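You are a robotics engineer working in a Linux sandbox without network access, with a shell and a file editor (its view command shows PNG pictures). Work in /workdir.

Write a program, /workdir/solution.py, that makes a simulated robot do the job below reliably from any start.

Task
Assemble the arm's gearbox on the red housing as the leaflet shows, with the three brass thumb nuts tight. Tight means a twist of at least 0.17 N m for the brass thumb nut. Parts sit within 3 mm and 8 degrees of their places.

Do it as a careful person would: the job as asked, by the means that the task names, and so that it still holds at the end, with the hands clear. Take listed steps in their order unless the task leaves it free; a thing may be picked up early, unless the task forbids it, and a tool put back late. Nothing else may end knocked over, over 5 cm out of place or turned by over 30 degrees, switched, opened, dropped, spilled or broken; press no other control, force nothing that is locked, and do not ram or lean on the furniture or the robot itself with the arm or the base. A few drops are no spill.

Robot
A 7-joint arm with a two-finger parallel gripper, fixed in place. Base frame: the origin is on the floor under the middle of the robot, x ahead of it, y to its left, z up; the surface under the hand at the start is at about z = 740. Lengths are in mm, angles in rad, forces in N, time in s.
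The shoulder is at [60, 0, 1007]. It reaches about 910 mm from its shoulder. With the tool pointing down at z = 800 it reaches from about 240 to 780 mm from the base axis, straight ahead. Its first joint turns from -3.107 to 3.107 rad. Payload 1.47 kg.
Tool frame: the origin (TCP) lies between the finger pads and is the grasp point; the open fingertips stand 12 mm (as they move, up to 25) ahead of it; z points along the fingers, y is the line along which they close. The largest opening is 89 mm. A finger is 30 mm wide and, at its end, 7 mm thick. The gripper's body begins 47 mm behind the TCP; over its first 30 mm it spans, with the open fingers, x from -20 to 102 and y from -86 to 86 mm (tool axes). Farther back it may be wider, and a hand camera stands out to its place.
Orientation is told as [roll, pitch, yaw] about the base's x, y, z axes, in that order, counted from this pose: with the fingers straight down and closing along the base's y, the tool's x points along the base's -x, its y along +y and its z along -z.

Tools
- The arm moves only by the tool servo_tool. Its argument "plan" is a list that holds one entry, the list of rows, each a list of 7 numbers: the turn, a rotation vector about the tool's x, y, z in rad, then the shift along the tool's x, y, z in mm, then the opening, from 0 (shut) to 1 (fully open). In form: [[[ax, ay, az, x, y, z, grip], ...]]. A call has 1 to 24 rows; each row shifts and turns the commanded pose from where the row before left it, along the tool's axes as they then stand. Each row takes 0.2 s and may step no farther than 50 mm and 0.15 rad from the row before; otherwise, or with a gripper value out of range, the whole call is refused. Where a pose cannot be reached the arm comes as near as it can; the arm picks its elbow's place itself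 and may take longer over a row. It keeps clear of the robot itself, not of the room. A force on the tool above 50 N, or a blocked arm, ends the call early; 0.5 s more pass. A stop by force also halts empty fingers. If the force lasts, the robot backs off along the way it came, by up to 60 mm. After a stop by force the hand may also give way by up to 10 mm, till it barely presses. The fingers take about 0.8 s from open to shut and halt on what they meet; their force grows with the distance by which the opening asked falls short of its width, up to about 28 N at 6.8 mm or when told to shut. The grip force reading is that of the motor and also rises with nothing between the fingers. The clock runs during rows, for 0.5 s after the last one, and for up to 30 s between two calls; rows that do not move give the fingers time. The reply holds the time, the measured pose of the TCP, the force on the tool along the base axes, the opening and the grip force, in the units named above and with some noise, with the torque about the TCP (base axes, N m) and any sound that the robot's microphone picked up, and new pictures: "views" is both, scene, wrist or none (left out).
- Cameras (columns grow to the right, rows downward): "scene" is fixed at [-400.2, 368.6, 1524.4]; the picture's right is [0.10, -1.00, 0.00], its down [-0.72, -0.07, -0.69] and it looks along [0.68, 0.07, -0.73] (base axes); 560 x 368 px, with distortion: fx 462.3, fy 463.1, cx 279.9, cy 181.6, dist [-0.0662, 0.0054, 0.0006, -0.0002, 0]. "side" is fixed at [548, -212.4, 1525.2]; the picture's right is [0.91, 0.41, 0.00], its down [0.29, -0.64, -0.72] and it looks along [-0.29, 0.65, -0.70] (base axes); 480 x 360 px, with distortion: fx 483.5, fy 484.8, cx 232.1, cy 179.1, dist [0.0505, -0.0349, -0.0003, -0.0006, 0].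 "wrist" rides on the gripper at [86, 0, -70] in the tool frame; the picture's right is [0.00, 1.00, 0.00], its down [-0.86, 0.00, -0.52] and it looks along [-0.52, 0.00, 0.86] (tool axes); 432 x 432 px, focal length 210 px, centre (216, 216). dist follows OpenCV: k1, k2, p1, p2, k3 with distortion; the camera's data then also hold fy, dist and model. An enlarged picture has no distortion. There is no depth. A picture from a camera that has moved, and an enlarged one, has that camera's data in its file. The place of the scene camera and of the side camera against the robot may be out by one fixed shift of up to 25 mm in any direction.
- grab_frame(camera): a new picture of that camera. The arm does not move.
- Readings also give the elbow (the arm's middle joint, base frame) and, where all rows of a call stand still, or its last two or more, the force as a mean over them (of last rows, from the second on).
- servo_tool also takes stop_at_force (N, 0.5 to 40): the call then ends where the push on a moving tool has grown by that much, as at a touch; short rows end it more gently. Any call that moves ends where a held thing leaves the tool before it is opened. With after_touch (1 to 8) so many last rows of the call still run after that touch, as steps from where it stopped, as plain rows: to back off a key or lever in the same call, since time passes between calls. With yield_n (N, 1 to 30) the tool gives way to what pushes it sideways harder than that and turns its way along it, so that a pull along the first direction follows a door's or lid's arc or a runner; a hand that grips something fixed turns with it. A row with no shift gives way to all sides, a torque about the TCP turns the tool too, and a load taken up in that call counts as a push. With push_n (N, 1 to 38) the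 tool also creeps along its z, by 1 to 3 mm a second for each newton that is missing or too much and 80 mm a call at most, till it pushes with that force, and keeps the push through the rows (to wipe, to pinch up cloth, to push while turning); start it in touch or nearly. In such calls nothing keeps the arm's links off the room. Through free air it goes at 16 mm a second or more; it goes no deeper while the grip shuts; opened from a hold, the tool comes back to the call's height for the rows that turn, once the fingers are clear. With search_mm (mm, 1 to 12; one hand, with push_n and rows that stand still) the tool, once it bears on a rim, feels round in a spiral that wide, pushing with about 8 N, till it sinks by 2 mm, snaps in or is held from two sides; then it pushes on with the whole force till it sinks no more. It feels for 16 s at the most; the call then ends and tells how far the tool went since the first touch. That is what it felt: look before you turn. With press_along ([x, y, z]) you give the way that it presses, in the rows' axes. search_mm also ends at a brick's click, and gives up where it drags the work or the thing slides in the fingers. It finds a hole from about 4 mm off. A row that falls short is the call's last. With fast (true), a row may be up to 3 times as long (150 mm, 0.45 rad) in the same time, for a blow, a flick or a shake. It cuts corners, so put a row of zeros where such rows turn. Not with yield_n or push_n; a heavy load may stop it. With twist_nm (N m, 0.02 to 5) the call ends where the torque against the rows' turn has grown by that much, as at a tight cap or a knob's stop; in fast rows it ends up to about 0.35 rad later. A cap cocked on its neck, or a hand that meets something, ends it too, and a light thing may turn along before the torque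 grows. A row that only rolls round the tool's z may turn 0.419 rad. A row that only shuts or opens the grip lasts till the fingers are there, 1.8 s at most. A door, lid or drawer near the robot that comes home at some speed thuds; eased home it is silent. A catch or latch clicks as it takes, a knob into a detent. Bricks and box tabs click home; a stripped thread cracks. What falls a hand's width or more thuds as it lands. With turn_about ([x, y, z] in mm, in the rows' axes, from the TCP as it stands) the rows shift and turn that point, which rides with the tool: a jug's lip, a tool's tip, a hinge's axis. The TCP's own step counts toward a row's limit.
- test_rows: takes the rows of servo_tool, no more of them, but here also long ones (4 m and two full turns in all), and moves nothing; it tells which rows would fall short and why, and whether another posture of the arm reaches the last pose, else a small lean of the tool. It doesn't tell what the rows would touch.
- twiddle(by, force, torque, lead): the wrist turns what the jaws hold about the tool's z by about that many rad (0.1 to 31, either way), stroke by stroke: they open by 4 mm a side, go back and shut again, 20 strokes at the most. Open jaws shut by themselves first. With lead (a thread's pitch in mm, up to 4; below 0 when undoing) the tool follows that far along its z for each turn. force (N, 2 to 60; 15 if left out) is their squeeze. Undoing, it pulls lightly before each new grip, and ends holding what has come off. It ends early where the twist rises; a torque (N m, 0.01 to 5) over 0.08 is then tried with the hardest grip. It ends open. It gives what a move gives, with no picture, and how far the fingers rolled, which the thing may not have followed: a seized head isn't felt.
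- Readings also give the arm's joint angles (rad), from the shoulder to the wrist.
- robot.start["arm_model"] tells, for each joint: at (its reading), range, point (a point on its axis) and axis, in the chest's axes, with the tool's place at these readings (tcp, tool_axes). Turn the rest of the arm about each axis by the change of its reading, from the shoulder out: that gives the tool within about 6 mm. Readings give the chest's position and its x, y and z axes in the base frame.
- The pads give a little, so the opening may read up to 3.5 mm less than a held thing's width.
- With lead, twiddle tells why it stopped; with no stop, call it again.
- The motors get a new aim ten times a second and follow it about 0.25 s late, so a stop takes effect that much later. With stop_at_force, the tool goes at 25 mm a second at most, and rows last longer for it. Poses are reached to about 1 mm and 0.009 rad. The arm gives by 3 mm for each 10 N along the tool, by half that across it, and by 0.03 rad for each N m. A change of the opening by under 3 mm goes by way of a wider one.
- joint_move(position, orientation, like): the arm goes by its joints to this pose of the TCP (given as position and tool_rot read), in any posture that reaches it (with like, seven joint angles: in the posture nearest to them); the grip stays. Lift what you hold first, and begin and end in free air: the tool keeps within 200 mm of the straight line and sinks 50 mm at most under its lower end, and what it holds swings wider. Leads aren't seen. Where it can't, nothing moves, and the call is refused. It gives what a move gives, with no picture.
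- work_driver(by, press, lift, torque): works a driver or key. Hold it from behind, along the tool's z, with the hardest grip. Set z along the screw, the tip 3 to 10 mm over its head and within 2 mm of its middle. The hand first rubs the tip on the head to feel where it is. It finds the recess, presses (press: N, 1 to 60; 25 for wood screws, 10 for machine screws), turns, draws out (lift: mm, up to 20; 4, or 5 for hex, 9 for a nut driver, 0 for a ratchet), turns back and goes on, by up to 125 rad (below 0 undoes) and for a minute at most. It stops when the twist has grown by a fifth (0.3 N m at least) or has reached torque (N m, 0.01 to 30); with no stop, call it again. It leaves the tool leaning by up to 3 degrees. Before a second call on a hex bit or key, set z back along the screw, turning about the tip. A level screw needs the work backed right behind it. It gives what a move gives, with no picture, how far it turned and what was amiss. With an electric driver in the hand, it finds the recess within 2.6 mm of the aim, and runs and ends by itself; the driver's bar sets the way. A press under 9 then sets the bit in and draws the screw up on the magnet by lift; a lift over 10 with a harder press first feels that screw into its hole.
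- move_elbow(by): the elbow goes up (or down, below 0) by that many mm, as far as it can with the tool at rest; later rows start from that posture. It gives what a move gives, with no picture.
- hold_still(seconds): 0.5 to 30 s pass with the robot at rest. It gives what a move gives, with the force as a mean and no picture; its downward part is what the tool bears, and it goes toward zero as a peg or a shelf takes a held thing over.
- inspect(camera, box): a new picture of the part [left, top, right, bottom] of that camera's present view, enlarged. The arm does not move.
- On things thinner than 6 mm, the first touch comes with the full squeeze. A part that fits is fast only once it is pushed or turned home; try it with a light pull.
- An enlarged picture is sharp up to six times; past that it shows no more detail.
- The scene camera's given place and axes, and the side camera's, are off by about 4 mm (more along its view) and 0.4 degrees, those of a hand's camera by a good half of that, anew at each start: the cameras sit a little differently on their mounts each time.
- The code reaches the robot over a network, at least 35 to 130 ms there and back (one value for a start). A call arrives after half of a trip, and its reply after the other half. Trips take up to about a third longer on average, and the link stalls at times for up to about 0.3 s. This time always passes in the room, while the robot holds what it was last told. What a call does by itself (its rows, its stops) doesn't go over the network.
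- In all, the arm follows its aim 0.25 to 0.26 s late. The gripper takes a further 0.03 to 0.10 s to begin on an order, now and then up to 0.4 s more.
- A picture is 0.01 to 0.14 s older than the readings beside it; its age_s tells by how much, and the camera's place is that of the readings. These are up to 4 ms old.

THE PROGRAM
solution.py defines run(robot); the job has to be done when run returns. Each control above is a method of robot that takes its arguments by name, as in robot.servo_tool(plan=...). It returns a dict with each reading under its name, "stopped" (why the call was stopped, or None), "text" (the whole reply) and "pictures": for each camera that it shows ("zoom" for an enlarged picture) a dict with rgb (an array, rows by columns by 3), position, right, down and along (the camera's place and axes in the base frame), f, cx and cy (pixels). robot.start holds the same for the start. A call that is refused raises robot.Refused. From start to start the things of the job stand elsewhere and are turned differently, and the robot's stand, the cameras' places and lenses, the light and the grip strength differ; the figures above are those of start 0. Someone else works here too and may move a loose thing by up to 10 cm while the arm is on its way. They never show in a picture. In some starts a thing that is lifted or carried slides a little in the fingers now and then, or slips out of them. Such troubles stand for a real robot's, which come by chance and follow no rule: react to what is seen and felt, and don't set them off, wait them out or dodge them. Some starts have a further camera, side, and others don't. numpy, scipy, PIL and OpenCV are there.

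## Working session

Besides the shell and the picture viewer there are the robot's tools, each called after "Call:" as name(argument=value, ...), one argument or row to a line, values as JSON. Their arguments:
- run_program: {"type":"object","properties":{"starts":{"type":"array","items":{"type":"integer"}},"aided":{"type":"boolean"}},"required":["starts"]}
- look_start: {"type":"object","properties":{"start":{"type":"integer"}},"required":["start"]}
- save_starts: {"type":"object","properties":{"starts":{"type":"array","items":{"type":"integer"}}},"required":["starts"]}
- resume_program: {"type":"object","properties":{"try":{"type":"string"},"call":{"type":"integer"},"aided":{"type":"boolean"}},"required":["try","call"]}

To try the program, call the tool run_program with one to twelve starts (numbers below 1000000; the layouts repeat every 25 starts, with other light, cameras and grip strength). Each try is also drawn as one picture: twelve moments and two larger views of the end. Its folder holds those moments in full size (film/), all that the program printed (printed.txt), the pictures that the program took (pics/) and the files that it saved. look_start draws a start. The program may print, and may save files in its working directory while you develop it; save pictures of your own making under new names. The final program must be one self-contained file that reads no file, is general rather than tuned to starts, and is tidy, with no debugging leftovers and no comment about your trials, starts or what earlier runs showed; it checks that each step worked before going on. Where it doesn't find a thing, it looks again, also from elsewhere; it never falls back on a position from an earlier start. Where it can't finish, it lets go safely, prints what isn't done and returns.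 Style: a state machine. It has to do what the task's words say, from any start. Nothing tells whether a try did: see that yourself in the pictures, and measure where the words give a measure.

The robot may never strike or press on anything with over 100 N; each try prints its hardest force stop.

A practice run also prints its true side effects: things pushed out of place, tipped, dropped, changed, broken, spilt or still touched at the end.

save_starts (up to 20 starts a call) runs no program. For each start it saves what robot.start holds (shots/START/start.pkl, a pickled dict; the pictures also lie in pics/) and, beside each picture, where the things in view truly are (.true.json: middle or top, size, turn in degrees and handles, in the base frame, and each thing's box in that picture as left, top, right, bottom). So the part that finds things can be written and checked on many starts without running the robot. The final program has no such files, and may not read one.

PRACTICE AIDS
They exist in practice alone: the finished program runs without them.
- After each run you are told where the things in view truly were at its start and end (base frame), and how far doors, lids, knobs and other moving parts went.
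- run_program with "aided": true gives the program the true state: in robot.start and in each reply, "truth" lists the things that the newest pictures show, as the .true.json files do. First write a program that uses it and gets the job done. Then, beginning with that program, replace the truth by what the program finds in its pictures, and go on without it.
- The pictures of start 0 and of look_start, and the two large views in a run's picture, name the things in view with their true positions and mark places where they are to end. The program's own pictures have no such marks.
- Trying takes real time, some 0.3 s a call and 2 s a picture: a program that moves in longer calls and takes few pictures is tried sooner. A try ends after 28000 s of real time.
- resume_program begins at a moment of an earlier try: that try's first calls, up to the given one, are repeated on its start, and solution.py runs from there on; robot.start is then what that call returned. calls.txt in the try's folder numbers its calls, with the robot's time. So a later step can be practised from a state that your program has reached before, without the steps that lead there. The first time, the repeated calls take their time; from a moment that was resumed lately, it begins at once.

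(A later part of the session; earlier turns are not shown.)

```bash
cd /workdir && sed -n 520,1080p solution.py
```

```text
    tone = np.nanmedian(mat / mat[:, 1:2], axis=0)
    return np.clip(tone, *MAT_TONES) / tone


def mat_direction(view, housing):
    """The direction from the robot across the green mat."""
    grid, colour = view.plan(housing.middle, 330, housing.table, 3.0)
    green = (np.nan_to_num(greenness(colour)) > 0.12).astype(np.uint8)
    offsets = (grid - housing.middle)[cv2.morphologyEx(green, cv2.MORPH_OPEN, np.ones((3, 3), np.uint8)) > 0]
    if len(offsets) < 3000:
        return azimuth(housing.middle)
    trials = azimuth(housing.middle) + np.radians(np.arange(-44, 45))
    return trials[np.ptp(np.percentile(offsets @ unit(trials).T, [1.5, 98.5], axis=0), axis=0).argmin()]


class Leaflet(namedtuple("Leaflet", "foot facing quality")):
    """The middle of its lower edge, and the direction from its front to its back."""

    def gap(self, points):
        back, side, rise = np.moveaxis((points - self.foot) @ about_z(self.facing), -1, 0)
        return np.max([LEAFLET_SLOPE * rise - back, np.abs(side) - LEAFLET_HALF_WIDTH, rise - LEAFLET_HEIGHT], axis=0)

    def hides(self, eye, point):
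        return self.gap(np.linspace(eye, point, 30)).min() < 0


def find_leaflet(view, housing, outward):
    """Fits the leaflet's lower edge and sides to a view."""
    across, up = np.linspace(-0.95, 0.95, 12) * LEAFLET_HALF_WIDTH, np.linspace(5, 90, 6)
    slant = np.array([LEAFLET_SLOPE, 0, 1])
    points = np.array([[0, y, 0] for y in across]
                      + [[0, y, 0] + z * slant for y in (-LEAFLET_HALF_WIDTH, LEAFLET_HALF_WIDTH) for z in up])
    normals = np.array([[1, 0, 0]] * 12 + [[0, 1, 0]] * 12)
    places = np.stack(np.meshgrid(np.arange(130, 290, 3.0), np.arange(-130, 131, 4.0), 0), axis=-1).reshape(-1, 3)
    feet = at_height(housing.middle, housing.table) + places @ about_z(outward).T
    facings = outward + np.radians(np.arange(-14, 14.1, 1.0))
    scores = np.array([contrast(view, feet[:, None] + points @ about_z(facing).T, normals @ about_z(facing).T, 4.0)
                       .mean(axis=1) for facing in facings])
    facing, foot = np.unravel_index(scores.argmax(), scores.shape)
    return Leaflet(feet[foot], facings[facing], float(scores.max()))


# ---------------------------------------------------------------- the parts

def hoop(radius, z, middle=(0.0, 0.0)):
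    return ring(radius, z, int(np.clip(4 * radius, 24, 90)), middle)


def outline(xy, z):
    """Points and normals of a closed level curve."""
    along = np.roll(xy, -1, axis=0) - np.roll(xy, 1, axis=0)
    return at_height(xy, z), at_height(along[:, ::-1] * [1, -1] / length(along)[:, None], 0.0)


def d_hole():
    points, normals = ring(4.7, 11.8, 48, (-ECCENTRICITY, 0.0))
    flat = points[:, 0] > 0.7
    points[flat, 0], normals[flat] = 0.7, (1, 0, 0)
    return points, normals


def disc_lobes():
    angles = np.arange(120) * TURN / 120
    return outline((38 + 3 * np.cos(6 * angles) - 0.25 * np.cos(12 * angles))[:, None] * unit(angles), 8.0)


def brassiness(colour):
    r, g, b = np.moveaxis(colour, -1, 0)
    yellow = np.clip(4 * (g - b) / (r + 20), 0, 1) * (r > g)
    return np.maximum(yellow, np.clip((np.minimum(r, g) - 170) / 30, 0, 1))


def blueness(colour):
    r, g, b = np.moveaxis(colour, -1, 0)
    return np.clip(0.5 + 6 * (b - np.maximum(r, g)) / (b + 15), 0, 1)


def paleness(colour):
    return np.clip((greyness(colour) - 0.55) / 0.12, 0, 1) * np.clip(colour.min(axis=-1) / 40 - 1.5, 0, 1)


def dullness(colour):
    r, g, _ = np.moveaxis(colour, -1, 0)
    return np.clip(2.5 - 10 * np.ptp(colour, axis=-1) / (g + 25), 0, 1) * (g - r < 0.15 * g + 2)


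@dataclass(frozen=True, eq=False)
class Kind:
    """A kind of part. Heights count from its underside, angles from its marked direction."""
    name: str
    radius: float
    height: float
    waist: float          # the diameter that the fingers hold
    tips: float           # the height of the fingertips on it
    body: tuple           # (inner radius, outer radius, bottom, top) of the rings that it is made of
    circles: tuple        # (radius, height) of its clearest centred edges
    face: tuple           # (inner radius, outer radius, height) of an even face ...
    tint: object          # ... and the test for that face's colour
    marks: tuple = ()     # edges that tell its turn
    period: float = 0.0   # the turn after which it looks the same; 0 for a round part
    feet: float = 0.0     # how far out it stands on lobes or pins
    fine: tuple = ()      # circles that serve better from close by

    @property
    def rims(self):
        """(radius, height) of the corners of its outline."""
        return [(outer, z) for _, outer, *ends in self.body for z in ends] + [(self.feet, 0.0)]

    @property
    def reversible(self):
        return len(self.body) == 1

    def holds(self, points, margin):
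        """Whether points, in the part's axes, lie within a margin of its body or bore."""
        out, z = length(points[..., :2]), points[..., 2]
        return np.any([(out < outer + margin) & (z > bottom - margin) & (z < top + margin)
                       for _, outer, bottom, top in self.body], axis=0)

    def depth(self, axes):
        """How far it reaches below its centre, for each of these directions of its axis."""
        return np.max([radius * length(axes[..., :2]) - (z - self.height / 2) * axes[..., 2]
                       for radius, z in self.rims], axis=0)


SIXTHS = unit(np.arange(6) * TURN / 6)
CAM = Kind("cam", 10, 12, 20, 3, ((0, 10, 0, 12),), ((9.5, 11.8),), (6, 9, 12), brassiness, (d_hole(),), TURN)
BEARING = Kind("bearing", 15, 12, 30, 3, ((10.5, 15, 0, 12),), ((10.5, 12), (15, 12)), (12.2, 13.2, 12), blueness,
               fine=((11.6, 12), (13.8, 12)))
DISC = Kind("disc", 41, 18, 40, 9.5, ((15.5, 38, 0, 8), (15.5, 19.7, 8, 18)), ((15.5, 18),), (16, 22, 18), blueness,
            (disc_lobes(), *(hoop(6.2, 8, 27 * way) for way in SIXTHS)), TURN / 6, 41)
ROLLER = Kind("roller", 8, 20, 16, 10, ((3.2, 8, 0, 20),), ((8, 19), (3.2, 19)), (4.5, 7, 20), paleness,
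              fine=((7.55, 19.8), (3.7, 19.8)))
FLANGE = Kind("flange", 33, 48, 28, 30, ((0, 33, 16, 21), (5.3, 14, 21, 48)), ((32.5, 21), (5.3, 48)), (17, 31, 21),
              paleness, tuple(hoop(0.9, 21, 27 * way) for way in SIXTHS), TURN / 6, 30)
COVER = Kind("cover", 70, 17, 44, 6.5, ((39.7, 54, 0, 5), (15, 21.7, 0, 17)),
             ((54, 5), (39.7, 5), (21.5, 17), (15, 17)), (41, 52, 5), dullness,
             tuple(hoop(3.6, 5, STUD_CIRCLE * way) for way in SIXTHS[::2]), TURN / 3)
NUT = Kind("nut", 12, 14, 24, 4.5, ((3.6, 7, 0, 4.5), (3.6, 11.8, 4.5, 14)), ((11.35, 14), (3.9, 14)), (4.5, 10.5, 14),
           brassiness)
KINDS = (CAM, BEARING, DISC, ROLLER, FLANGE, COVER, NUT)


@dataclass(eq=False)
class Part:
    """A part, with the middle of its underside at `place`."""
    kind: Kind
    place: np.ndarray
    turn: float = 0.0
    quality: float = 0.0
    axis: tuple = (0.0, 0.0, 1.0)

    @property
    def axes(self):
        hinge = at_height(unit(bearing_of(np.array(self.axis)) + TURN / 4), 0.0)
        return Rotation.from_rotvec(self.tilt * hinge).as_matrix() @ about_z(self.turn)

    @property
    def tilt(self):
        return np.arccos(np.clip(self.axis[2], -1, 1))

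    @property
    def top(self):
        return self.place + self.kind.height * np.array(self.axis)

    @property
    def centre(self):
        return (self.place + self.top) / 2

    def placed(self, contours):
        """The points and normals of these edges where the part is."""
        points, normals = (np.concatenate(side) for side in zip(*contours))
        axes = self.axes
        return self.place + points @ axes.T, normals @ axes.T

    def hull(self):
        """Points all over the part's outside."""
        rings = [ring(radius, z, 8 + int(radius)) for rim, z in self.kind.rims
                 for radius in np.linspace(rim, 0, 2 + int(rim / 7))]
        if self.kind is COVER:
            rings += [ring(9, 0.0, 8, STUD_CIRCLE * way) for way in SIXTHS[::2]]
        return self.placed(rings)[0]


def edge_field(colour):
    """The direction of a plan's edges as a doubled angle, of size 1 where the edge is clear."""
    shade = np.log(colour + 25)
    field = (np.nan_to_num(np.gradient(shade, axis=1) + 1j * np.gradient(shade, axis=0)) ** 2).sum(axis=-1)
    return field / (np.abs(field) + 0.012)


def roundness(field, radius, step):
    """For every place of a plan, how well its edges follow a circle round it (up to 1)."""
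    line = np.arange(-np.ceil(radius / step) - 2, np.ceil(radius / step) + 3) * step
    offset = line + 1j * line[:, None]
    weight = np.exp(-0.5 * ((np.abs(offset) - radius) / (0.5 * step)) ** 2)
    kernel = weight / weight.sum() * np.exp(2j * np.angle(offset))
    return sum(cv2.filter2D(side(field).astype(np.float32), -1, side(kernel).astype(np.float32),
                            borderType=cv2.BORDER_CONSTANT) for side in (np.real, np.imag))


def spot_parts(view, kind, middle, half, level, step):
    """The likeliest places of a kind of part that stands on this level, the best first."""
    inner, outer, face = kind.face
    plans = {z: view.plan(middle, half + kind.radius, level + z, step) for z in {face, *(z for _, z in kind.circles)}}
    fields = {z: edge_field(plans[z][1]) for z in {z for _, z in kind.circles}}
    score = np.mean([roundness(fields[z], radius, step) for radius, z in kind.circles], axis=0)
    grid, colour = plans[face]
    score *= band_mean(kind.tint(colour), inner, outer, step) * (np.abs(grid - middle[:2]).max(axis=-1) < half)
    peaks = (score > 0.2) & (score == cv2.dilate(score, np.ones((int(12 / step),) * 2, np.uint8)))
    return [Part(kind, at_height(grid[peaks][k], level), 0.0, float(score[peaks][k]))
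            for k in np.argsort(-score[peaks])[:8]]


def find_turn(view, part, trials):
    """The one of these turns at which the part's marks show best."""
    edges = [Part(part.kind, part.place, turn).placed(part.kind.marks) for turn in trials]
    points, normals = (np.stack(side) for side in zip(*edges))
    return trials[contrast(view, points, normals, 0.8).mean(axis=1).argmax()]


def fit_edges(view, part, contours, reach, shown=None):
    """Shifts and turns the part till these edges lie on the picture's. Each edge may look a
    little wider or narrower than it is. The quality is the share of points that agree."""
    points, normals = part.placed(contours)
    group = np.repeat(np.eye(len(contours)), [len(c[0]) for c in contours], axis=0)
    shift, strength = view.edges(points, normals, reach)
    arm = points - part.place
    rates = np.c_[normals[:, :2], arm[:, 0] * normals[:, 1] - arm[:, 1] * normals[:, 0], group]
    wanted = np.ones(len(points), bool) if shown is None else shown(points)
    trust = wanted * strength / (strength + 0.2)
    pixel = length(part.place - view.eye) / view.focal[0]
    scatter = 0.2 + 0.25 * pixel
    prior = np.diag(np.r_[0.01, 0.01, 1.0, np.full(len(contours), 0.3)])
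    weight = trust
    for spread in scatter * np.array([4, 3, 2, 1.5, 1, 1, 1]):
        x = np.linalg.solve(rates.T @ (rates * weight[:, None]) + prior, rates.T @ (weight * shift))
        weight = trust / (1 + ((shift - rates @ x) / spread) ** 2) ** 2
    agree = (np.abs(shift - rates @ x) < 1.5 * scatter) & (np.abs(group @ x[3:]) < 0.8) & (strength > 0.08)
    return Part(part.kind, part.place + at_height(x[:2], 0.0), part.turn + x[2],
                float(agree[wanted].sum() / max(wanted.sum(), 1)))


def measure_part(view, part, shown=None, leeway=None):
    """The part's exact place and turn, from a guess that is good to about 2 mm.
    With `leeway`, its turn is known to that much."""
    kind = part.kind
    contours = [hoop(radius, z) for radius, z in kind.fine or kind.circles]
    part = fit_edges(view, part, contours, 1.1 if kind is BEARING else 2.0, shown)
    if kind.marks:
        span = kind.period / 2 if leeway is None else leeway
        part.turn = find_turn(view, part, part.turn + np.arange(-span, span, kind.period / 120))
        contours += kind.marks
    for reach in (1.1, 1.0):
        part = fit_edges(view, part, contours, reach, shown)
    return part


def find_part(view, kind, around, half, shown=None):
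    """The best fitting part of this kind near a place, on that place's level; or None."""
    spots = spot_parts(view, kind, around, half, around[2], 0.5)[:3]
    parts = [(spot.quality, measure_part(view, spot, shown)) for spot in spots]
    parts = [(score * part.quality, part) for score, part in parts if part.quality > 0.55]
    return max(parts, key=lambda pair: pair[0])[1] if parts else None


def loose_parts(view, middle, half, housing):
    """All parts that stand on the table in a view."""
    parts = []
    for kind in KINDS:
        for spot in spot_parts(view, kind, middle, half, housing.table, 0.9):
            if spot.quality > 0.33 and not housing.hides(view.eye, spot.top):
                part = measure_part(view, spot)
                part.quality *= spot.quality
                parts.append(part)
    return [part for part in parts if part.quality > (0.3 if part.kind in (BEARING, COVER) else 0.45)]


def sift(parts):
    """Keeps one sighting of each place: a large part before a small one, else the clearest."""
    kept = []
    for part in sorted(parts, key=lambda part: (part.kind.radius < 30, -part.quality)):
        if all(length(part.place - other.place) > 0.75 * part.kind.radius + 0.9 * other.kind.radius
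               or other.kind is COVER and cover_gap(other, part.place) > 5 for other in kept):
            kept.append(part)
    return kept


def cover_gap(cover, point):
    """How far a point lies outside the cover's ring and lugs."""
    lugs = cover.place[:2] + STUD_CIRCLE * unit(cover.turn + np.arange(3) * TURN / 3)
    return min(length(point[:2] - cover.place[:2]) - 54, length(point[:2] - lugs).min() - 9)


# ---------------------------------------------------------------- parts that have fallen

FLANGE_SIDE_TILT = 2.11


def whiteness(colour):
    return paleness(colour) * np.clip(2 - 12 * greenness(colour), 0, 1) * np.clip(colour.max(axis=-1) / 220, 0, 1)


def yellowness(colour):
    r, g, b = np.moveaxis(colour, -1, 0)
    return np.clip(8 * (g - b) / (r + 20) - 2.2, 0, 1) * (r > g)


def blob_score(tint, core, size):
    """For every place of a plan in mm, how much more tinted it is than what lies round it.
    A band or a straight border does not count."""
    smooth = band_mean(np.nan_to_num(tint, nan=1.0), 0, 3, 1.0)
    steps = np.round((size + 8) * unit(np.arange(16) * TURN / 16)).astype(int)
    around = np.array([np.roll(smooth, step, axis=(0, 1)) for step in steps])
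    band = np.minimum(around[:8], around[8:]).max(axis=0)
    score = band_mean(tint, 0, core, 1.0) - np.maximum(around.mean(axis=0), band)
    return cv2.GaussianBlur(score, (0, 0), 2.0)


def stray_places(view, kind, middle, half, housing, known):
    """Places on the table or the housing where a view shows this kind's colour, other than on
    the known parts; the clearest first."""
    tests = {CAM: (brassiness, yellowness), NUT: (brassiness, yellowness), ROLLER: (whiteness,),
             BEARING: (dullness,), FLANGE: (dullness,)}.get(kind, (kind.tint,))
    view = copy(view)
    view.image = view.image.copy()
    for part in known:
        if part.kind.radius < 30 or part.kind.tint in (kind.tint, *tests):
            shape = cv2.convexHull(np.clip(view.pixels(part.hull()), -9999, 9999).round().astype(np.int32))
            cv2.fillConvexPoly(view.image, shape, (0, 90, 40))
    size, found = min(kind.radius, 54), []
    for level in np.array([housing.table, housing.top + 15]) + kind.height / 2:
        grid, colour = view.plan(middle, half, level, 1.0)
        score = np.max([blob_score(test(colour), 22 if kind is FLANGE else size, size) for test in tests], axis=0)
        peaks = (score > 0.2) & (score == cv2.dilate(score, np.ones((int(2 * size),) * 2, np.uint8)))
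        for place, merit in zip(at_height(grid[peaks], level), score[peaks]):
            if level > housing.top:
                possible = (length(place[:2] - housing.middle) < PLATE_RADIUS + 5
                            and (kind is not ROLLER or length(place[:2] - housing.studs).min() > 7))
            else:
                possible = not housing.hides(view.eye, place)
            if possible:
                found.append((merit, place))
    return sorted(found, key=lambda pair: -pair[0])


def body_edges(kind):
    """A part's edges, in axes through its centre with the camera on their x side: the points,
    their stretches of edge, and which of them show at each 5 degrees between axis and camera."""
    points, stretches = [], []
    for inner, outer, bottom, top in kind.body:
        lobed = kind is DISC and bottom == 0
        for radius, z in product([inner] * (inner > 0) + [outer] * (not lobed), (bottom, top)):
            circle, normals = ring(radius, z, 10 + int(radius))
            points.append(circle)
            stretches.append(np.cross(UP, normals) * TURN * radius / len(circle))
        for side in (-outer, outer) * (not lobed):
            points.append([(0, side, bottom + share * (top - bottom)) for share in (0.125, 0.375, 0.625, 0.875)])
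            stretches.append([UP * (top - bottom) / 4] * 4)
    points, angles = np.concatenate(points), np.radians(np.arange(0, 181, 5))
    rays = np.stack([np.sin(angles), 0 * angles, np.cos(angles)], axis=-1)
    ways = points[:, None] + np.geomspace(0.5, 60, 30)[:, None] * rays[:, None, None]
    return points - kind.height / 2 * UP, np.concatenate(stretches), ~kind.holds(ways, -0.1).any(axis=-1)


def edge_view(view, kind, scale, blur):
    """A copy of the view whose channels hold the edges' doubled direction and the kind's tint,
    blurred by so many mm; `scale` is in pixels to the mm."""
    shade = cv2.GaussianBlur(np.log(view.image + 25), (0, 0), max(0.7, 0.2 * scale)) * scale
    field = ((np.gradient(shade, axis=1) + 1j * np.gradient(shade, axis=0)) ** 2).sum(axis=-1)
    field /= np.abs(field) + 0.03
    channels = np.dstack([field.real, field.imag, kind.tint(view.image)]).astype(np.float32)
    view = copy(view)
    view.image = cv2.GaussianBlur(channels, (0, 0), blur * scale)
    view.image[..., :2] /= 0.6 * length(view.image[..., :2])[..., None] + 0.45 / (1 + 0.7 * blur)
    return view


def body_merit(views, kind, edges, centres, axes):
    """How well the edge views agree with a part at each of these centres and axes."""
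    points, stretches, shown = edges
    inside = np.concatenate([ring((inner + outer) / 2, (bottom + top - kind.height) / 2, 8)[0]
                             for inner, outer, bottom, top in kind.body])
    merit, girth = 0.0, TURN * length(points[:, :2]).max()
    for view in views:
        rays = view.eye - centres
        across = normalised(np.cross(axes, rays))
        frames = np.stack([np.cross(across, axes), across, axes], axis=1)
        places = centres[:, None] + points @ frames
        runs = (view.pixels(places + stretches @ frames) - view.pixels(places)) @ [1, 1j]
        runs *= length(rays)[:, None] / view.focal[0]
        field = np.nan_to_num(view.colours(places))[..., :2] @ [1, 1j]
        agreement = -(field * np.conj(runs) ** 2).real / (np.abs(runs) + 1e-6) - 0.25 * np.abs(runs)
        angles = np.degrees(np.arccos(np.clip((normalised(rays) * axes).sum(axis=1), -1, 1)))
        merit += (agreement * shown[np.round(angles / 5).astype(int)]).sum(axis=1) / girth
        merit += 0.4 * np.nan_to_num(view.colours(centres[:, None] + inside @ frames))[..., 2].mean(axis=1)
    return merit / len(views)


def shortlist(merits, axes, count):
    """The best guesses, with a handicap for each better one that points the same way."""
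    order = np.argsort(-merits)[:2000]
    rivals = np.tril(axes[order] @ axes[order].T > 0.93, -1).sum(axis=1)
    return order[np.argsort(0.3 * np.log1p(rivals) - merits[order])[:count]]


def sure_fit(part):
    """The quality from which a fit is beyond doubt. The disc's lobes are left out of its fit,
    and a flange that rests on its rim and hub mirrors the mat."""
    if part.kind is FLANGE and abs(part.tilt - FLANGE_SIDE_TILT) < 0.05:
        return 0.47
    return 0.65 if part.kind is DISC else 1.25


def could_lie(part, housing, leaflet):
    """Whether a part would keep out of the motor and the leaflet in this pose."""
    hull = part.hull()
    low = hull[hull[:, 2] < housing.top - PLATE_THICKNESS, :2]
    return leaflet.gap(hull).min() > -6 and (length(low - housing.middle) > MOTOR_RADIUS - 6).all()


def fit_body(views, kind, around, housing, others):
    """The pose of a part near a place, however it lies there: many guesses climb toward the
    edges of the views, which are blurred less and less."""
    def merit(centres, axes):
        lowest = centres[:, 2] - kind.depth(axes)
        crowding = sum(length(centres - other.centre) < 0.6 * (kind.waist + other.kind.waist) / 2
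                       for other in others if other.kind.tint is kind.tint)
        overhang = np.maximum(0, length(centres[:, :2] - housing.middle) + kind.radius - PLATE_RADIUS)
        sunk = np.maximum(0, (housing.top - 1 - overhang if on_housing else housing.table) - 1 - lowest)
        afloat = np.maximum(0, lowest - housing.table - 1) * (not on_housing)
        return body_merit(blurred, kind, edges, centres, axes) - 0.3 * sunk - 0.04 * afloat - crowding

    random, edges = np.random.default_rng(0), body_edges(kind)
    on_housing = around[2] > housing.top
    axes = normalised(random.normal(size=(9000, 3)))
    axes[::3] = normalised(axes[::3] * [0.15, 0.15, 1])
    centres = around + random.normal(size=axes.shape) * (4 + 0.2 * kind.radius)
    centres[:, 2] = kind.depth(axes) + (
        housing.top + random.uniform(-0.5 * kind.radius, 42, len(axes)) if on_housing else housing.table)
    for blur, count in ((2.0, 300), (1.4, 160), (0.9, 70), (0.6, 20), (0.3, 8)):
        blurred = [edge_view(view, kind, view.focal[0] / length(view.eye - around), blur) for view in views]
        kept = shortlist(merit(centres, axes), axes, count)
        centres, axes = centres[kept], axes[kept]
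        for _ in range(4):
            noise = random.normal(size=(2, count, 10, 3)) * random.uniform(0.2, 1, (count, 10, 1)) * blur
            noise[:, :, 0] = 0
            centres, axes = centres[:, None] + noise[0], normalised(axes[:, None] + noise[1] / kind.radius)
            axes[:, -1] *= -1
            merits = merit(centres.reshape(-1, 3), axes.reshape(-1, 3)).reshape(count, 10)
            best = np.arange(count), merits.argmax(axis=1)
            centres, axes, merits = centres[best], axes[best], merits[best]
    centre, axis = centres[merits.argmax()], axes[merits.argmax()]
    if kind.reversible and axis[2] < 0:
        axis = -axis
    return Part(kind, centre - kind.height / 2 * axis, 0.0, float(merits.max()), tuple(axis))


# ---------------------------------------------------------------- where the hand may go

PAD_HALF_WIDTH = 15.5
HEADINGS = np.arange(-56, 57) * 0.05
LEANS = (-0.8, -0.65, -0.5, -0.35, -0.25, -0.15, 0.0, 0.15, 0.25, 0.35, 0.5, 0.65, 0.8, 0.95)


def camera_at(eye, heading, lean=0.0):
    """The pose that puts the hand camera at `eye`."""
    return Pose(eye - tool_axes(heading, lean) @ CAMERA_PLACE, heading, lean)


def overhead_pose(target, height):
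    """A pose that shows the target clear of the fingers, from as nearly above it as the arm allows."""
    heading = azimuth(target)
    out = length(target[:2] - SHOULDER)
    for shift in sorted(range(-600, 401, 10), key=abs):
        eye = at_height(SHOULDER + (out + shift) * unit(heading), target[2] + height)
        for lean in np.clip(0.3 - np.arctan2(shift, height) + np.array([0.0, 0.15]), 0.0, 0.9):
            pose = camera_at(eye, heading, lean)
            if pose.reach_margin() > 0:
                return pose
    raise Setback("no pose shows that place")


def way_up(pose, floor):
    """Poses that lead from this one up to the level `floor`, drawn inward where the arm is short."""
    if pose.place[2] > floor - 2:
        return []
    top = pose.at(floor)
    if top.stretch < LONGEST_STRETCH:
        return [top]
    return [pose.at(min(floor, pose.place[2] + 50)), top.drawn_in(2 + 1.1 * (top.stretch - LONGEST_STRETCH))]


def way_across(start, goal):
    """Poses that lead from start to goal, drawn inward where the straight way is out of reach."""
    short = max(start.toward(goal, share).stretch for share in np.linspace(0.1, 0.9, 9)) - LONGEST_STRETCH
    return [pose.drawn_in(5 + 1.1 * short) for pose in (start, goal) if short > 2] + [goal]


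def way_round(start, goal, leaflet, hand):
    """Poses that lead from start to goal, in front of the leaflet where the straight way meets it."""
    def gap(pose):
        return leaflet.gap(pose.place + hand @ pose.axes.T).min()

    needed = min(15, gap(start) - 1, gap(goal) - 1)
    for pulls in sorted(product(range(0, 241, 40), repeat=2), key=sum):
        first, last = (pose.shifted(at_height(-pull * unit(leaflet.facing), 0.0))
                       for pose, pull in zip((start, goal), pulls))
        if all(gap(first.toward(last, share)) > needed for share in np.linspace(0, 1, 25)):
            return [first] * bool(pulls[0]) + way_across(first, last) + [goal] * bool(pulls[1])
    raise Setback("the leaflet is in the way")


@cache
def hand_points(narrow, wide):
    """Points all over the hand, in the tool's axes, while its opening stays between two widths."""
    inner, outer = narrow / 2, wide / 2
    tip = fingertip(narrow)
    fingers = [(-16, 16, inner, outer + 7, -15, tip, 4), (-8, 8, inner, outer + 14, -15, tip - 8, 4),
               (-14, 14, inner, outer + 16, -47, -15, 6), (-8, 8, inner, outer + 24, -47, -20, 6),
               (-8, 8, inner, outer + 52, -80, -28, 8)]
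    body = [(-23, 33, 0, 54, -75, -46, 8), (-31, 36, 0, 54, -110, -75, 10), (-39, 39, 0, 54, -190, -110, 16),
            (-50, 50, 0, 50, -280, -190, 25), (-58, -30, 0, 24, -122, -79, 8),
            (74, 113, 0, 15, -101, -63, 8), (33, 80, 0, 7, -125, -86, 8)]
    clouds = []
    for *limits, spacing in fingers + body:
        lines = [np.linspace(a, b, 1 + int(np.ceil((b - a) / spacing))) for a, b in zip(limits[::2], limits[1::2])]
        grid = np.stack(np.meshgrid(*lines), axis=-1).reshape(-1, 3)
        on_edge = ((grid == limits[::2]) | (grid == limits[1::2])).sum(axis=1) >= 2
        clouds.append(grid[on_edge | (grid[:, 2] == limits[-1])])
    half = np.concatenate(clouds)
    return np.concatenate([half, half * [1, -1, 1]])


def part_columns(part):
    """Upright cylinders (x, y, radius, top) that hold the part."""
    kind, (x, y, z) = part.kind, part.place
    if part.tilt > 0.1:
        hull = part.hull()
        return [(*part.centre[:2], length((hull - part.centre)[:, :2]).max(), hull[:, 2].max())]
    hub = [(x, y, kind.waist / 2, z + kind.height)]
    if kind is COVER:
        lugs = part.place[:2] + STUD_CIRCLE * unit(part.turn + np.arange(3) * TURN / 3)
        return hub + [(x, y, 54, z + 5)] + [(*lug, 9, z + 5) for lug in lugs]
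    if kind in (DISC, FLANGE):
        return hub + [(x, y, kind.radius, z + kind.body[0][3])]
    return hub


class Room:
    """What the hand has to keep clear of: the table, the housing, the leaflet and the parts."""

    def __init__(self, housing, leaflet, parts):
        self.housing, self.leaflet = housing, leaflet
        top = housing.top
        diagonals = np.sqrt(2) * unit(housing.angle + (np.arange(4) + 0.5) * TURN / 4)
        self.columns = np.array(
            [(*housing.middle, radius, top + z) for radius, z in ((PLATE_RADIUS, 0), (MOTOR_RADIUS, 0), (4, SHAFT_TOP))]
            + [(*(housing.middle + (FOOT_HALF_SIDE - radius) * way), radius, housing.table + FOOT_HEIGHT)
               for way in diagonals for radius in (8, 22, 44)]
            + [(*pin, 3, top + PIN_TOP) for pin in housing.pins]
            + [(*stud, radius, top + z) for stud in housing.studs for radius, z in ((5.8, POST_TOP), (3, STUD_TOP))]
```

```bash
cd /workdir && sed -n 1080,1530p solution.py
```

```text
            + [(*stud, radius, top + z) for stud in housing.studs for radius, z in ((5.8, POST_TOP), (3, STUD_TOP))]
            + [column for part in parts for column in part_columns(part)])

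    def clearance(self, pose, hand, undercut=False):
        """The least gap between the hand and the room, for a pose with one place or many.
        The space under the red plate counts as taken, but for `undercut`."""
        points = pose.place[..., None, :] + hand @ pose.axes.T
        over_table = np.where(hand[:, 2] < -15, points[..., 2] - self.housing.table - 5, 15)
        gaps = np.minimum(self.leaflet.gap(points) - 5, over_table)
        low, high = points.reshape(-1, 3).min(axis=0), points.reshape(-1, 3).max(axis=0)
        for *middle, radius, top in self.columns:
            if length(np.clip(middle, low[:2], high[:2]) - middle) < radius + 15 and low[2] < top + 15:
                gap = np.maximum(length(points[..., :2] - middle) - radius, points[..., 2] - top)
                if undercut and radius == PLATE_RADIUS:
                    gap = np.maximum(gap, top - PLATE_THICKNESS - points[..., 2])
                gaps = np.minimum(gaps, gap)
        return gaps.min(axis=-1)

    def headroom(self, pose, load):
        """The lowest level of the TCP, over this pose's place, at which the load's points pass everything."""
        points = pose.place * [1, 1, 0] + load @ pose.axes.T
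        columns = self.columns[length(self.columns[:, :2] - pose.place[:2]) < 200 + self.columns[:, 2]]
        over = length(points[:, None, :2] - columns[:, :2]) < columns[:, 2] + 7
        level = max(pose.place[2], np.where(over, columns[:, 3] + 5 - points[:, 2:], 0).max(initial=0))
        while self.leaflet.gap(points + level * UP).min() < 4:
            level += 10
        return level

    def route(self, start, goal, load, cruise):
        """Poses that lead from start to goal at the level `cruise`, and higher only where they must."""
        span = length(goal.place[:2] - start.place[:2])
        shares = np.linspace(0, 1, 3 + int(max(span / 7, abs(goal.heading - start.heading) / 0.1)))
        turned = np.clip(shares * max(span, 1.0) / max(span - 130, 0.4 * span, 1.0), 0, 1)
        line = [Pose(at_height((start.place + s * (goal.place - start.place))[:2], cruise),
                     *start.toward(goal, t)[1:]) for s, t in zip(shares, turned)]
        needs = [self.headroom(pose, load) for pose in line]
        way, level = [], start.place[2]
        for k, pose in enumerate(line[:-1]):
            if needs[k + 1] > level + 0.5:
                way += [pose.at(level)] * (k > 0)
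                level = max(needs[k:k + 9])
                way.append(pose.at(level))
            elif turned[k] == 1 > turned[k - 1]:
                way.append(pose.at(level))
        return way + [goal.at(max(level, goal.place[2]))] + [goal] * bool(level > goal.place[2] + 0.5)

    def free_radius(self, place):
        return (length(self.columns[:, :2] - place[:2]) - self.columns[:, 2]).min()


@dataclass
class Grasp:
    pose: Pose
    width: float
    opening: float
    rest_lean: float = None   # the lean at which the part is set down, if it cannot be fitted as it is held
    slanting: bool = False    # the hand comes and leaves along its fingers

    def raised(self, rise):
        return self.pose.shifted(-rise * self.pose.axes[:, 2] / np.cos(self.pose.lean) if self.slanting else rise * UP)


def within_reach(pose):
    """Whether the arm can work at a pose. Near the robot, the fingers cannot point far outward."""
    outward = np.arcsin(pose.axes[:2, 2] @ unit(azimuth(pose.place)))
    return (min(pose.reach_margin(), pose.shifted(50 * UP).reach_margin()) > 0
            and outward < max(0.4, length(pose.place[:2] - SHOULDER) / 600 - 0.15))


def plan_grasp(part, room):
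    """The best way to grip an upright part squarely, on the tool's axis; or None."""
    kind = part.kind
    place = part.place + (kind.tips + fingertip(kind.waist)) * UP
    for opening in (kind.waist + 16, kind.waist + 9):
        hand = hand_points(kind.waist, opening)
        poses = [Pose(place, azimuth(place) + turn) for turn in HEADINGS[::2]]
        gaps = [(room.clearance(pose, hand), pose) for pose in poses if within_reach(pose)]
        merits = [(min(gap, 12) - 2 * abs(pose.heading - azimuth(place)), pose) for gap, pose in gaps if gap > 2.5]
        if merits:
            return Grasp(max(merits, key=lambda pair: pair[0])[1], kind.waist, opening)
    return None


def fetch_options(part, table):
    """Every way to grip a part however it lies, with a cost for the tilt that it keeps when it
    is set down, for a grip askew, for the drop that is left and for a short line of contact."""
    kind, axis, ahead = part.kind, np.array(part.axis), azimuth(part.place)
    turns = np.r_[HEADINGS[::4], wrap(bearing_of(axis) - ahead + np.array([0, np.pi]))]
    asides, depths = (grid.ravel() for grid in np.meshgrid(np.arange(-12, 13, 3.0), np.arange(-5, 13, 1.0)))
    for (_, radius, bottom, top), turn, lean in product(kind.body, turns, LEANS):
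        axes = tool_axes(ahead + turn, lean)
        along, width = axis @ axes, 2 * radius
        upright_at = lean
        if abs(along[1]) < 0.13:
            upright_at = wrap(np.arctan2(along[0], -along[2]) - 0.25, np.pi if kind.reversible else TURN) + 0.25
        elif kind.radius <= 15 and radius > 0.9 * kind.radius:
            width = 2 * kind.depth(along[[0, 2, 1]])
        else:
            continue
        if width > 78:
            continue
        middles = np.c_[asides, 0 * asides, fingertip(width) - depths]
        ridge = (top - bottom) * along if abs(along[1]) < 0.97 else 1.6 * radius * UP @ axes
        line = middles[:, None] + np.linspace(-0.5, 0.5, 20)[:, None] * ridge
        contact = length(ridge) * ((np.abs(line[..., 0]) < PAD_HALF_WIDTH - 1.5)
                                   & (line[..., 2] < fingertip(width) - 1.5)).mean(axis=1)
        places = part.place + (bottom + top) / 2 * axis - middles @ axes.T
        rest_lean = np.clip(upright_at, -0.6, 1.1)
        rest_axes = tool_axes(0.0, rest_lean)
        centres = middles + (kind.height - bottom - top) / 2 * along
        drops = centres @ rest_axes[2] - kind.depth(rest_axes @ along) + pad_drop(width, rest_lean) + 1.5
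        tilt = abs(upright_at - rest_lean) if abs(along[1]) < 0.13 else part.tilt + 0.3
        askew = abs(along[1]) * length(along[[0, 2]])
        costs = (10 * tilt + 15 * (tilt > 1.9) + 10 * askew + 0.4 * np.maximum(drops, 0)
                 + 0.6 * np.maximum(0, 9 - contact) + 0.1 * np.maximum(0, 5 - depths)
                 + 1.5 * abs(lean) + 0.3 * abs(turn) + 0.05 * np.abs(asides) + 0.05 * abs(width - kind.waist))
        fit = (contact > 3) & (places[:, 2] - pad_drop(width, lean) > table + 1.5)
        if fit.any():
            yield costs[fit], Pose(places[fit], ahead + turn, lean), width, rest_lean


def pad_drop(width, lean):
    """How far the pads' lowest corner hangs under the TCP."""
    return fingertip(width) * np.cos(lean) + PAD_HALF_WIDTH * abs(np.sin(lean))


def plan_fetch(part, room, tried):
    """The best way to grip a part that has to be set down on the mat first; or None. Poses like
    those already tried, and a squeeze past its neighbours, come last."""
    def tightness(gap):
        return np.where(gap > -1, 0.25 * np.maximum(0, 7 - gap) + 7 * np.maximum(0, 2 - gap), np.inf)

    housing, best, least = room.housing, None, np.inf
    sheltered = part.centre[2] < housing.top - 20 and length(part.centre[:2] - housing.middle) < PLATE_RADIUS + 25
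    options = sorted(fetch_options(part, housing.table), key=lambda option: option[0].min())
    for (costs, poses, width, rest_lean), spare in product(options, (13, 7)):
        costs = costs + 0.15 * (13 - spare) + sum(
            (8 if abs(poses.lean - old.lean) < 0.3 else 4) * (length(poses.place - old.place) < 25)
            for old in tried if abs(wrap(poses.heading - old.heading, np.pi)) < 0.3)
        if costs.min() >= least or not within_reach(poses._replace(place=poses.place[costs.argmin()])):
            continue
        opening = min(FULL_OPENING, round(width) + spare)
        slanting = abs(poses.lean) > 0.3 and (sheltered or part.tilt > 0.3 and part.kind.radius > 30)
        hand = hand_points(round(width), opening)
        grasps = Grasp(poses, width, opening, rest_lean, slanting)
        bounds = costs + tightness(room.clearance(poses, hand[::7], slanting))
        bounds = np.where(fouls(part, grasps, hand[::7]), np.inf, bounds)
        for k in np.argsort(bounds)[:8]:
            grasp = replace(grasps, pose=poses._replace(place=poses.place[k]))
            if bounds[k] < least and within_reach(grasp.raised(30)) and not fouls(part, grasp, hand):
                gaps = [room.clearance(grasp.raised(rise), hand, slanting and rise < 30)
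                        for rise in ((0, 10, 20, 30) if slanting else (0,))]
                cost = costs[k] + tightness(min(gaps))
                if cost < least:
                    best, least = grasp, cost
    return best


def fouls(part, grasp, hand):
    """Whether the hand, on its way to a grasp with one place or many, meets the part elsewhere
    than between the pads."""
    def meets(rise, points, margin):
        points = grasp.raised(rise).place[..., None, :] + points @ grasp.pose.axes.T
        return part.kind.holds((points - part.place) @ part.axes, margin).any(axis=-1)

    if part.kind.reversible:
        return False
    outer = hand[np.abs(hand[:, 1]) > grasp.width / 2 + 2.5]
    return np.any([meets(0, hand, -1.0)] + [meets(rise, outer, 1.0) for rise in (-1, 6, 12, 20, 30)], axis=0)


def plan_rest(held, load, start, lean, room, outward):
    """A pose with this lean that sets the held part down on a free place of the mat, where it
    can be gripped squarely; or None. `load` holds the part's points in the tool's axes, and
    the hand arrives with the lean of `start`."""
    housing, kind = room.housing, held.kind
    hand = hand_points(kind.waist, kind.waist + 16)
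    places = [at_height(housing.middle, housing.table) + about_z(outward) @ [a, b, 0]
              for a in range(-110, 71, 20) for b in range(-260, 261, 20)]
    places = [place for place in places if length(place[:2] - housing.middle) > 125
              and 320 < length(place[:2] - SHOULDER) < 640]
    turns = np.array([-1.8, -1.5, -1.2, 1.2, 1.5, 1.8]) if lean > 0.9 else HEADINGS[::4]
    rise = max(-(load @ tool_axes(0.0, lean)[2]).min(), pad_drop(kind.waist, lean) + 1.5)
    for margin in (40, 22, 10):
        roomy = [place for place in places if room.free_radius(place) > kind.radius + margin]
        for place in sorted(roomy, key=lambda place: length(place - start.place))[:40]:
            for heading in sorted(azimuth(place) + turns, key=lambda heading: abs(heading - start.heading)):
                pose = Pose(place - tool_axes(heading, lean) @ held.centre, heading, lean).at(housing.table + rise)
                arriving = pose._replace(lean=start.lean).shifted(15 * UP)
                if all(within_reach(p) and room.clearance(p, hand) > 4 for p in (pose, arriving)):
                    if plan_grasp(Part(kind, place), room):
                        return pose
                    break
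    return None


# ---------------------------------------------------------------- the job

@dataclass(eq=False)
class Step:
    """A part to be fitted, and the height of its underside over the red plate in the end."""
    kind: Kind
    number: int
    seat: float


STEPS = (Step(CAM, 0, 0.0), Step(BEARING, 0, 0.0), Step(DISC, 0, 0.0), *(Step(ROLLER, k, 0.0) for k in range(7)),
         Step(FLANGE, 0, 2.0), Step(COVER, 0, POST_TOP), *(Step(NUT, k, POST_TOP + 5) for k in range(3)))
MAT_SPOTS = ((-100, -290), (100, -290), (100, -100), (100, 100), (100, 290), (-100, 290), (-100, 100), (-100, -100))
FRINGE_SPOTS = ((-100, -480), (100, -480), (290, -400), (290, -200), (290, 200), (290, 400), (100, 480), (-100, 480))
LOW_LOOKOUT, HIGH_LOOKOUT, CARRY_HEIGHT = 290.0, 420.0, 26.0   # over the table
THREAD_START, THREAD_PITCH = 34.0, 1.0   # a nut's height as it first bears on its stud, and its way in a turn
SNUG_TORQUE, FIRM_TORQUES = 0.2, (0.25, 0.3, 0.3, 0.23)
CAM_DRAW, CAM_LEEWAY = 6.0, 0.085   # how far the hand draws to square the cam, and the turn that may be left
FLANGE_LEEWAY, DISC_BACKLASH = 0.08, 0.07
COVER_NUDGES = 0.012 * np.array([0, 0, 1, -1, 1, -1, 2, -2, 0, 0])
STATES_PER_STEP, GUESSES_PER_STEP = 90, 4


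class Job:
    """The state machine. Each state is a method that returns the next state."""

    def __init__(self, robot):
        self.arm = Arm(robot)
        self.home = self.arm.pose
        self.mount, self.gains = np.zeros(6), np.ones(3)   # of the hand camera
        self.housing = self.leaflet = None
        self.outward = self.flat = 0.0   # the directions across the mat and of the shaft's flat
        self.todo = list(STEPS)
        self.loose = []      # the parts that are known to lie about
        self.fitted = []     # the parts in their seats
        self.part = None     # the part being worked on, where it was last
        self.held = None     # that part in the tool's axes, while it is in the fingers
        self.rest_lean = 0.0
        self.goal = None     # the pose that brings the held part to its seat
        self.lookouts, self.leads, self.examined, self.doubts = [], [], [], []   # of a search for a lost part
        self.begin_step()

    def begin_step(self):
        self.visits = self.guesses = 0
        self.failures = []   # the states that met a setback
        self.grasps = []     # the poses in which the hand went for a part
        self.regripped = self.twisted = False

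    def run(self):
        state = self.find_housing
        try:
            while state:
                state = self.advance(state)
        except GiveUp as reason:
            self.let_go()
            print(f"Not done, as {reason}: " + ", ".join(step.kind.name for step in self.todo))

    def advance(self, state):
        self.visits += state not in (self.search, self.examine)
        if self.visits > STATES_PER_STEP:
            raise GiveUp("a step failed again and again")
        try:
            return state()
        except (Setback, self.arm.robot.Refused, ValueError) as trouble:
            print(f"{self.part.kind.name if self.part else 'start'}: {trouble}")
            self.failures.append(state)
            return self.recover

    # ---- helpers

    @property
    def step(self):
        return self.todo[0]

    @property
    def others(self):
        return [part for part in self.loose if part is not self.part] + self.fitted

    @property
    def room(self):
        return Room(self.housing, self.leaflet, self.others)

    @property
    def floor(self):
        """The level at which the empty hand passes over everything."""
        return self.housing.top + 85

    def on_mat(self, out, aside):
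        """The place on the table that lies so far beyond the housing and to its left."""
        return at_height(self.housing.middle, self.housing.table) + about_z(self.outward) @ [out, aside, 0]

    def stands(self, part):
        """Whether a part stands upright on the table."""
        return part.tilt < 0.15 and part.place[2] < self.housing.table + 3

    def missing(self, kind):
        """Whether fewer parts of a kind are known to lie about than are still to be fitted."""
        return sum(part.kind is kind for part in self.loose) < sum(step.kind is kind for step in self.todo)

    def seat_of(self, step):
        """The part of this step as it is to sit."""
        housing, kind = self.housing, step.kind
        place, turn = housing.middle, 0.0
        if kind is CAM:
            place, turn = housing.middle + ECCENTRICITY * unit(self.flat), self.flat
        elif kind in (BEARING, DISC):
            place, turn = self.fitted[0].place[:2], housing.angle - wrap(self.flat - housing.angle) / 6 + TURN / 12
        elif kind is ROLLER:
            place = housing.pins[step.number]
        elif kind is FLANGE:
            turn = self.fitted[2].turn
        elif kind is COVER:
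            turn = housing.angle + STUD_ANGLES[0]
        else:
            place = housing.studs[step.number]
        return Part(kind, at_height(place, housing.top + step.seat), turn)

    def in_world(self, held):
        place, axes = self.arm.place, self.arm.axes
        return Part(held.kind, place + axes @ held.place, held.turn + bearing_of(axes[:, 0]), 0.0, axes @ held.axis)

    def load(self):
        """Points all over the held part, in the tool's axes."""
        return (self.in_world(self.held).hull() - self.arm.place) @ self.arm.axes

    def height(self):
        """Of the held part's underside over the red plate."""
        return self.in_world(self.held).place[2] - self.housing.top

    def rise(self, level):
        """Takes the empty hand up to a level; from under the red plate, it first backs out along its fingers."""
        arm, housing = self.arm, self.housing
        if arm.place[2] < housing.top and length(arm.place[:2] - housing.middle) < PLATE_RADIUS + 30:
            arm.feel(arm.pose.shifted(-45 * arm.axes[:, 2]), 15)
        if arm.pose.place[2] < level - 2:
            arm.move(*way_up(arm.pose, level), step=25)

    def travel(self, goal):
        """Takes the empty hand to a pose, by a way that passes over the gearbox and round the leaflet."""
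        arm = self.arm
        way_down = way_up(goal, self.floor)[::-1] + [goal]
        way = way_up(arm.pose, self.floor)
        hand = hand_points(round(arm.width), round(arm.width))
        arm.move(*way, *way_round([arm.pose, *way][-1], way_down[0], self.leaflet, hand))
        arm.tidy_elbow()
        if way_down[1:]:
            arm.move(*way_down[1:])

    def convey(self, goal):
        """Carries the held part to a pose, slowly and no higher than it has to go."""
        arm, load = self.arm, self.load()
        cruise = self.housing.table + CARRY_HEIGHT - min((load @ pose.axes[2]).min() for pose in (arm.pose, goal))
        load = np.concatenate([load, hand_points(arm.width, arm.width)])
        arm.move(*self.room.route(arm.pose, goal, load, cruise), step=25)

    def snap(self, target=None, half=None):
        """A picture of the hand camera: all of it, or enlarged round a target."""
        arm = self.arm
        if target is None:
            picture = arm.call("grab_frame", camera="wrist")["pictures"]["wrist"]
        else:
            eye, axes = camera_pose(arm.place, arm.axes, self.mount)
            corners = (target + ring(half, 0.0, 16)[0] - eye) @ axes
            pixels = CAMERA_SIZE / 2 + CAMERA_FOCAL * corners[:, :2] / np.maximum(corners[:, 2:], 1.0)
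            side = int(np.clip(np.ptp(pixels, axis=0).max(), 72, CAMERA_SIZE))
            left, top = np.clip((pixels.min(axis=0) + pixels.max(axis=0) - side) / 2, 0, CAMERA_SIZE - side)
            box = [int(left), int(top), int(left) + side, int(top) + side]
            picture = arm.call("inspect", camera="wrist", box=box)["pictures"]["zoom"]
        return View(picture, arm.place, arm.axes).mounted(self.mount).balanced(self.gains)

    def look_down(self, kind, place):
        """A close picture of a place from nearly straight above."""
        eye = at_height(place[:2], max(self.housing.table + 232, place[2] + 170))
        heading = azimuth(place)
        away = place[:2] - self.housing.middle
        if PLATE_RADIUS < length(away) < 95 + kind.radius:
            eye[:2] += 25 * away / length(away)
        eye[:2] += max(0.0, kind.radius - 35) * unit(heading)
        poses = camera_at(eye, heading), overhead_pose(place, 240)
        self.travel(next(filter(self.is_free, poses), overhead_pose(place, HIGH_LOOKOUT)))
        return self.snap(place + kind.face[2] * UP, kind.radius + 14)

    def overhead_lookout(self, place):
        """A place on the table, and the pose from which to look for things round it."""
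        spot = at_height(place[:2], self.housing.table)
        pose = overhead_pose(spot, LOW_LOOKOUT)
        return spot, pose if self.is_free(pose) else overhead_pose(spot, HIGH_LOOKOUT)

    def mat_lookouts(self):
        return [self.overhead_lookout(self.on_mat(*spot)) for spot in MAT_SPOTS]

    def fringe_lookouts(self):
        """Lookouts for the table round the mat, from above whatever else stands there."""
        spots = [self.on_mat(*spot) for spot in FRINGE_SPOTS]
        return [(spot, overhead_pose(spot, HIGH_LOOKOUT)) for spot in spots if length(spot[:2] - SHOULDER) < 1020]

    def slanting_lookouts(self):
        """Lookouts all round the housing that also show the table under the red plate."""
        housing, lookouts = self.housing, []
        for heading in azimuth(housing.middle) + np.array([-2.6, -1.55, -0.5, 0.5, 1.55, 2.6]):
            poses = [camera_at(at_height(housing.middle + out * unit(heading), housing.table + 225), heading)
                     for out in (210, 180, 150, 120)]
            spot = at_height(housing.middle + 100 * unit(heading), housing.table)
            lookouts += [(spot, pose) for pose in poses if self.is_free(pose)][:1]
        return lookouts

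    def is_free(self, pose):
        """Whether the open hand can come to a pose above the gearbox."""
        hand = pose.place + hand_points(0, FULL_OPENING) @ pose.axes.T
        return pose.reach_margin() > 0 and self.leaflet.gap(hand).min() > 15

    def look_wide(self, spot, pose):
        self.travel(pose)
        return self.snap(spot, 150)

    def parts_in(self, view, spot):
        """The parts that stand round a spot, leaving out those pictured on the leaflet."""
        return [part for part in loose_parts(view, spot, 170, self.housing)
                if not self.leaflet.hides(view.eye, part.top)]

    def look_round(self, kind, place):
        """Close pictures of a place from up to four sides."""
        housing, poses = self.housing, []
        for turn, out in product(np.arange(-2.8, 2.9, 0.4), (-80, 0, 45, 90, 140, 190)):
            heading = azimuth(place) + turn
            eye = at_height(place[:2] + out * unit(heading), housing.top + 185)
            pose = camera_at(eye, heading, 0.45 * (out < 0))
            if self.is_free(pose):
                poses.append((eye, pose))
        for margin in (-3, 3, min(kind.radius, 14)) * bool(place[2] < housing.top):
            clear = [(eye, pose) for eye, pose in poses if not housing.hides(eye, place, margin)]
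            poses = clear if len(clear) > 2 or margin < 0 else poses
        chosen = sorted(poses, key=lambda pair: length(pair[0] - place) + abs(pair[1].heading - azimuth(place)))[:1]
        for _ in range(3 * len(chosen)):
            chosen.append(max(poses, key=lambda pair: min(length(pair[0] - eye) for eye, _ in chosen)
                              - 2 * length(pair[0] - place) - 8 * abs(pair[1].heading - azimuth(place))))
        views = []
        for pose in sorted((pose for _, pose in chosen), key=lambda pose: pose.heading) or [overhead_pose(place, 240)]:
            try:
                self.travel(pose)
                views.append(self.snap(place, 1.2 * kind.radius + 25))
            except Setback:
                self.arm.resync()
        return views or [self.snap()]

    def clear_of_fingers(self, view):
        """A test for the points that the fingers do not hide from the hand camera."""
        width = self.arm.width

        def shown(points):
            shares = np.linspace(0, 0.6, 25)[:, None, None]
            x, y, z = np.moveaxis((points + shares * (view.eye - points) - view.tool_place) @ view.tool_axes, -1, 0)
            return ~((np.abs(x) < 17) & (z < 26) & (np.abs(np.abs(y) - width / 2 - 8) < 9)).any(axis=0)
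        return shown
```

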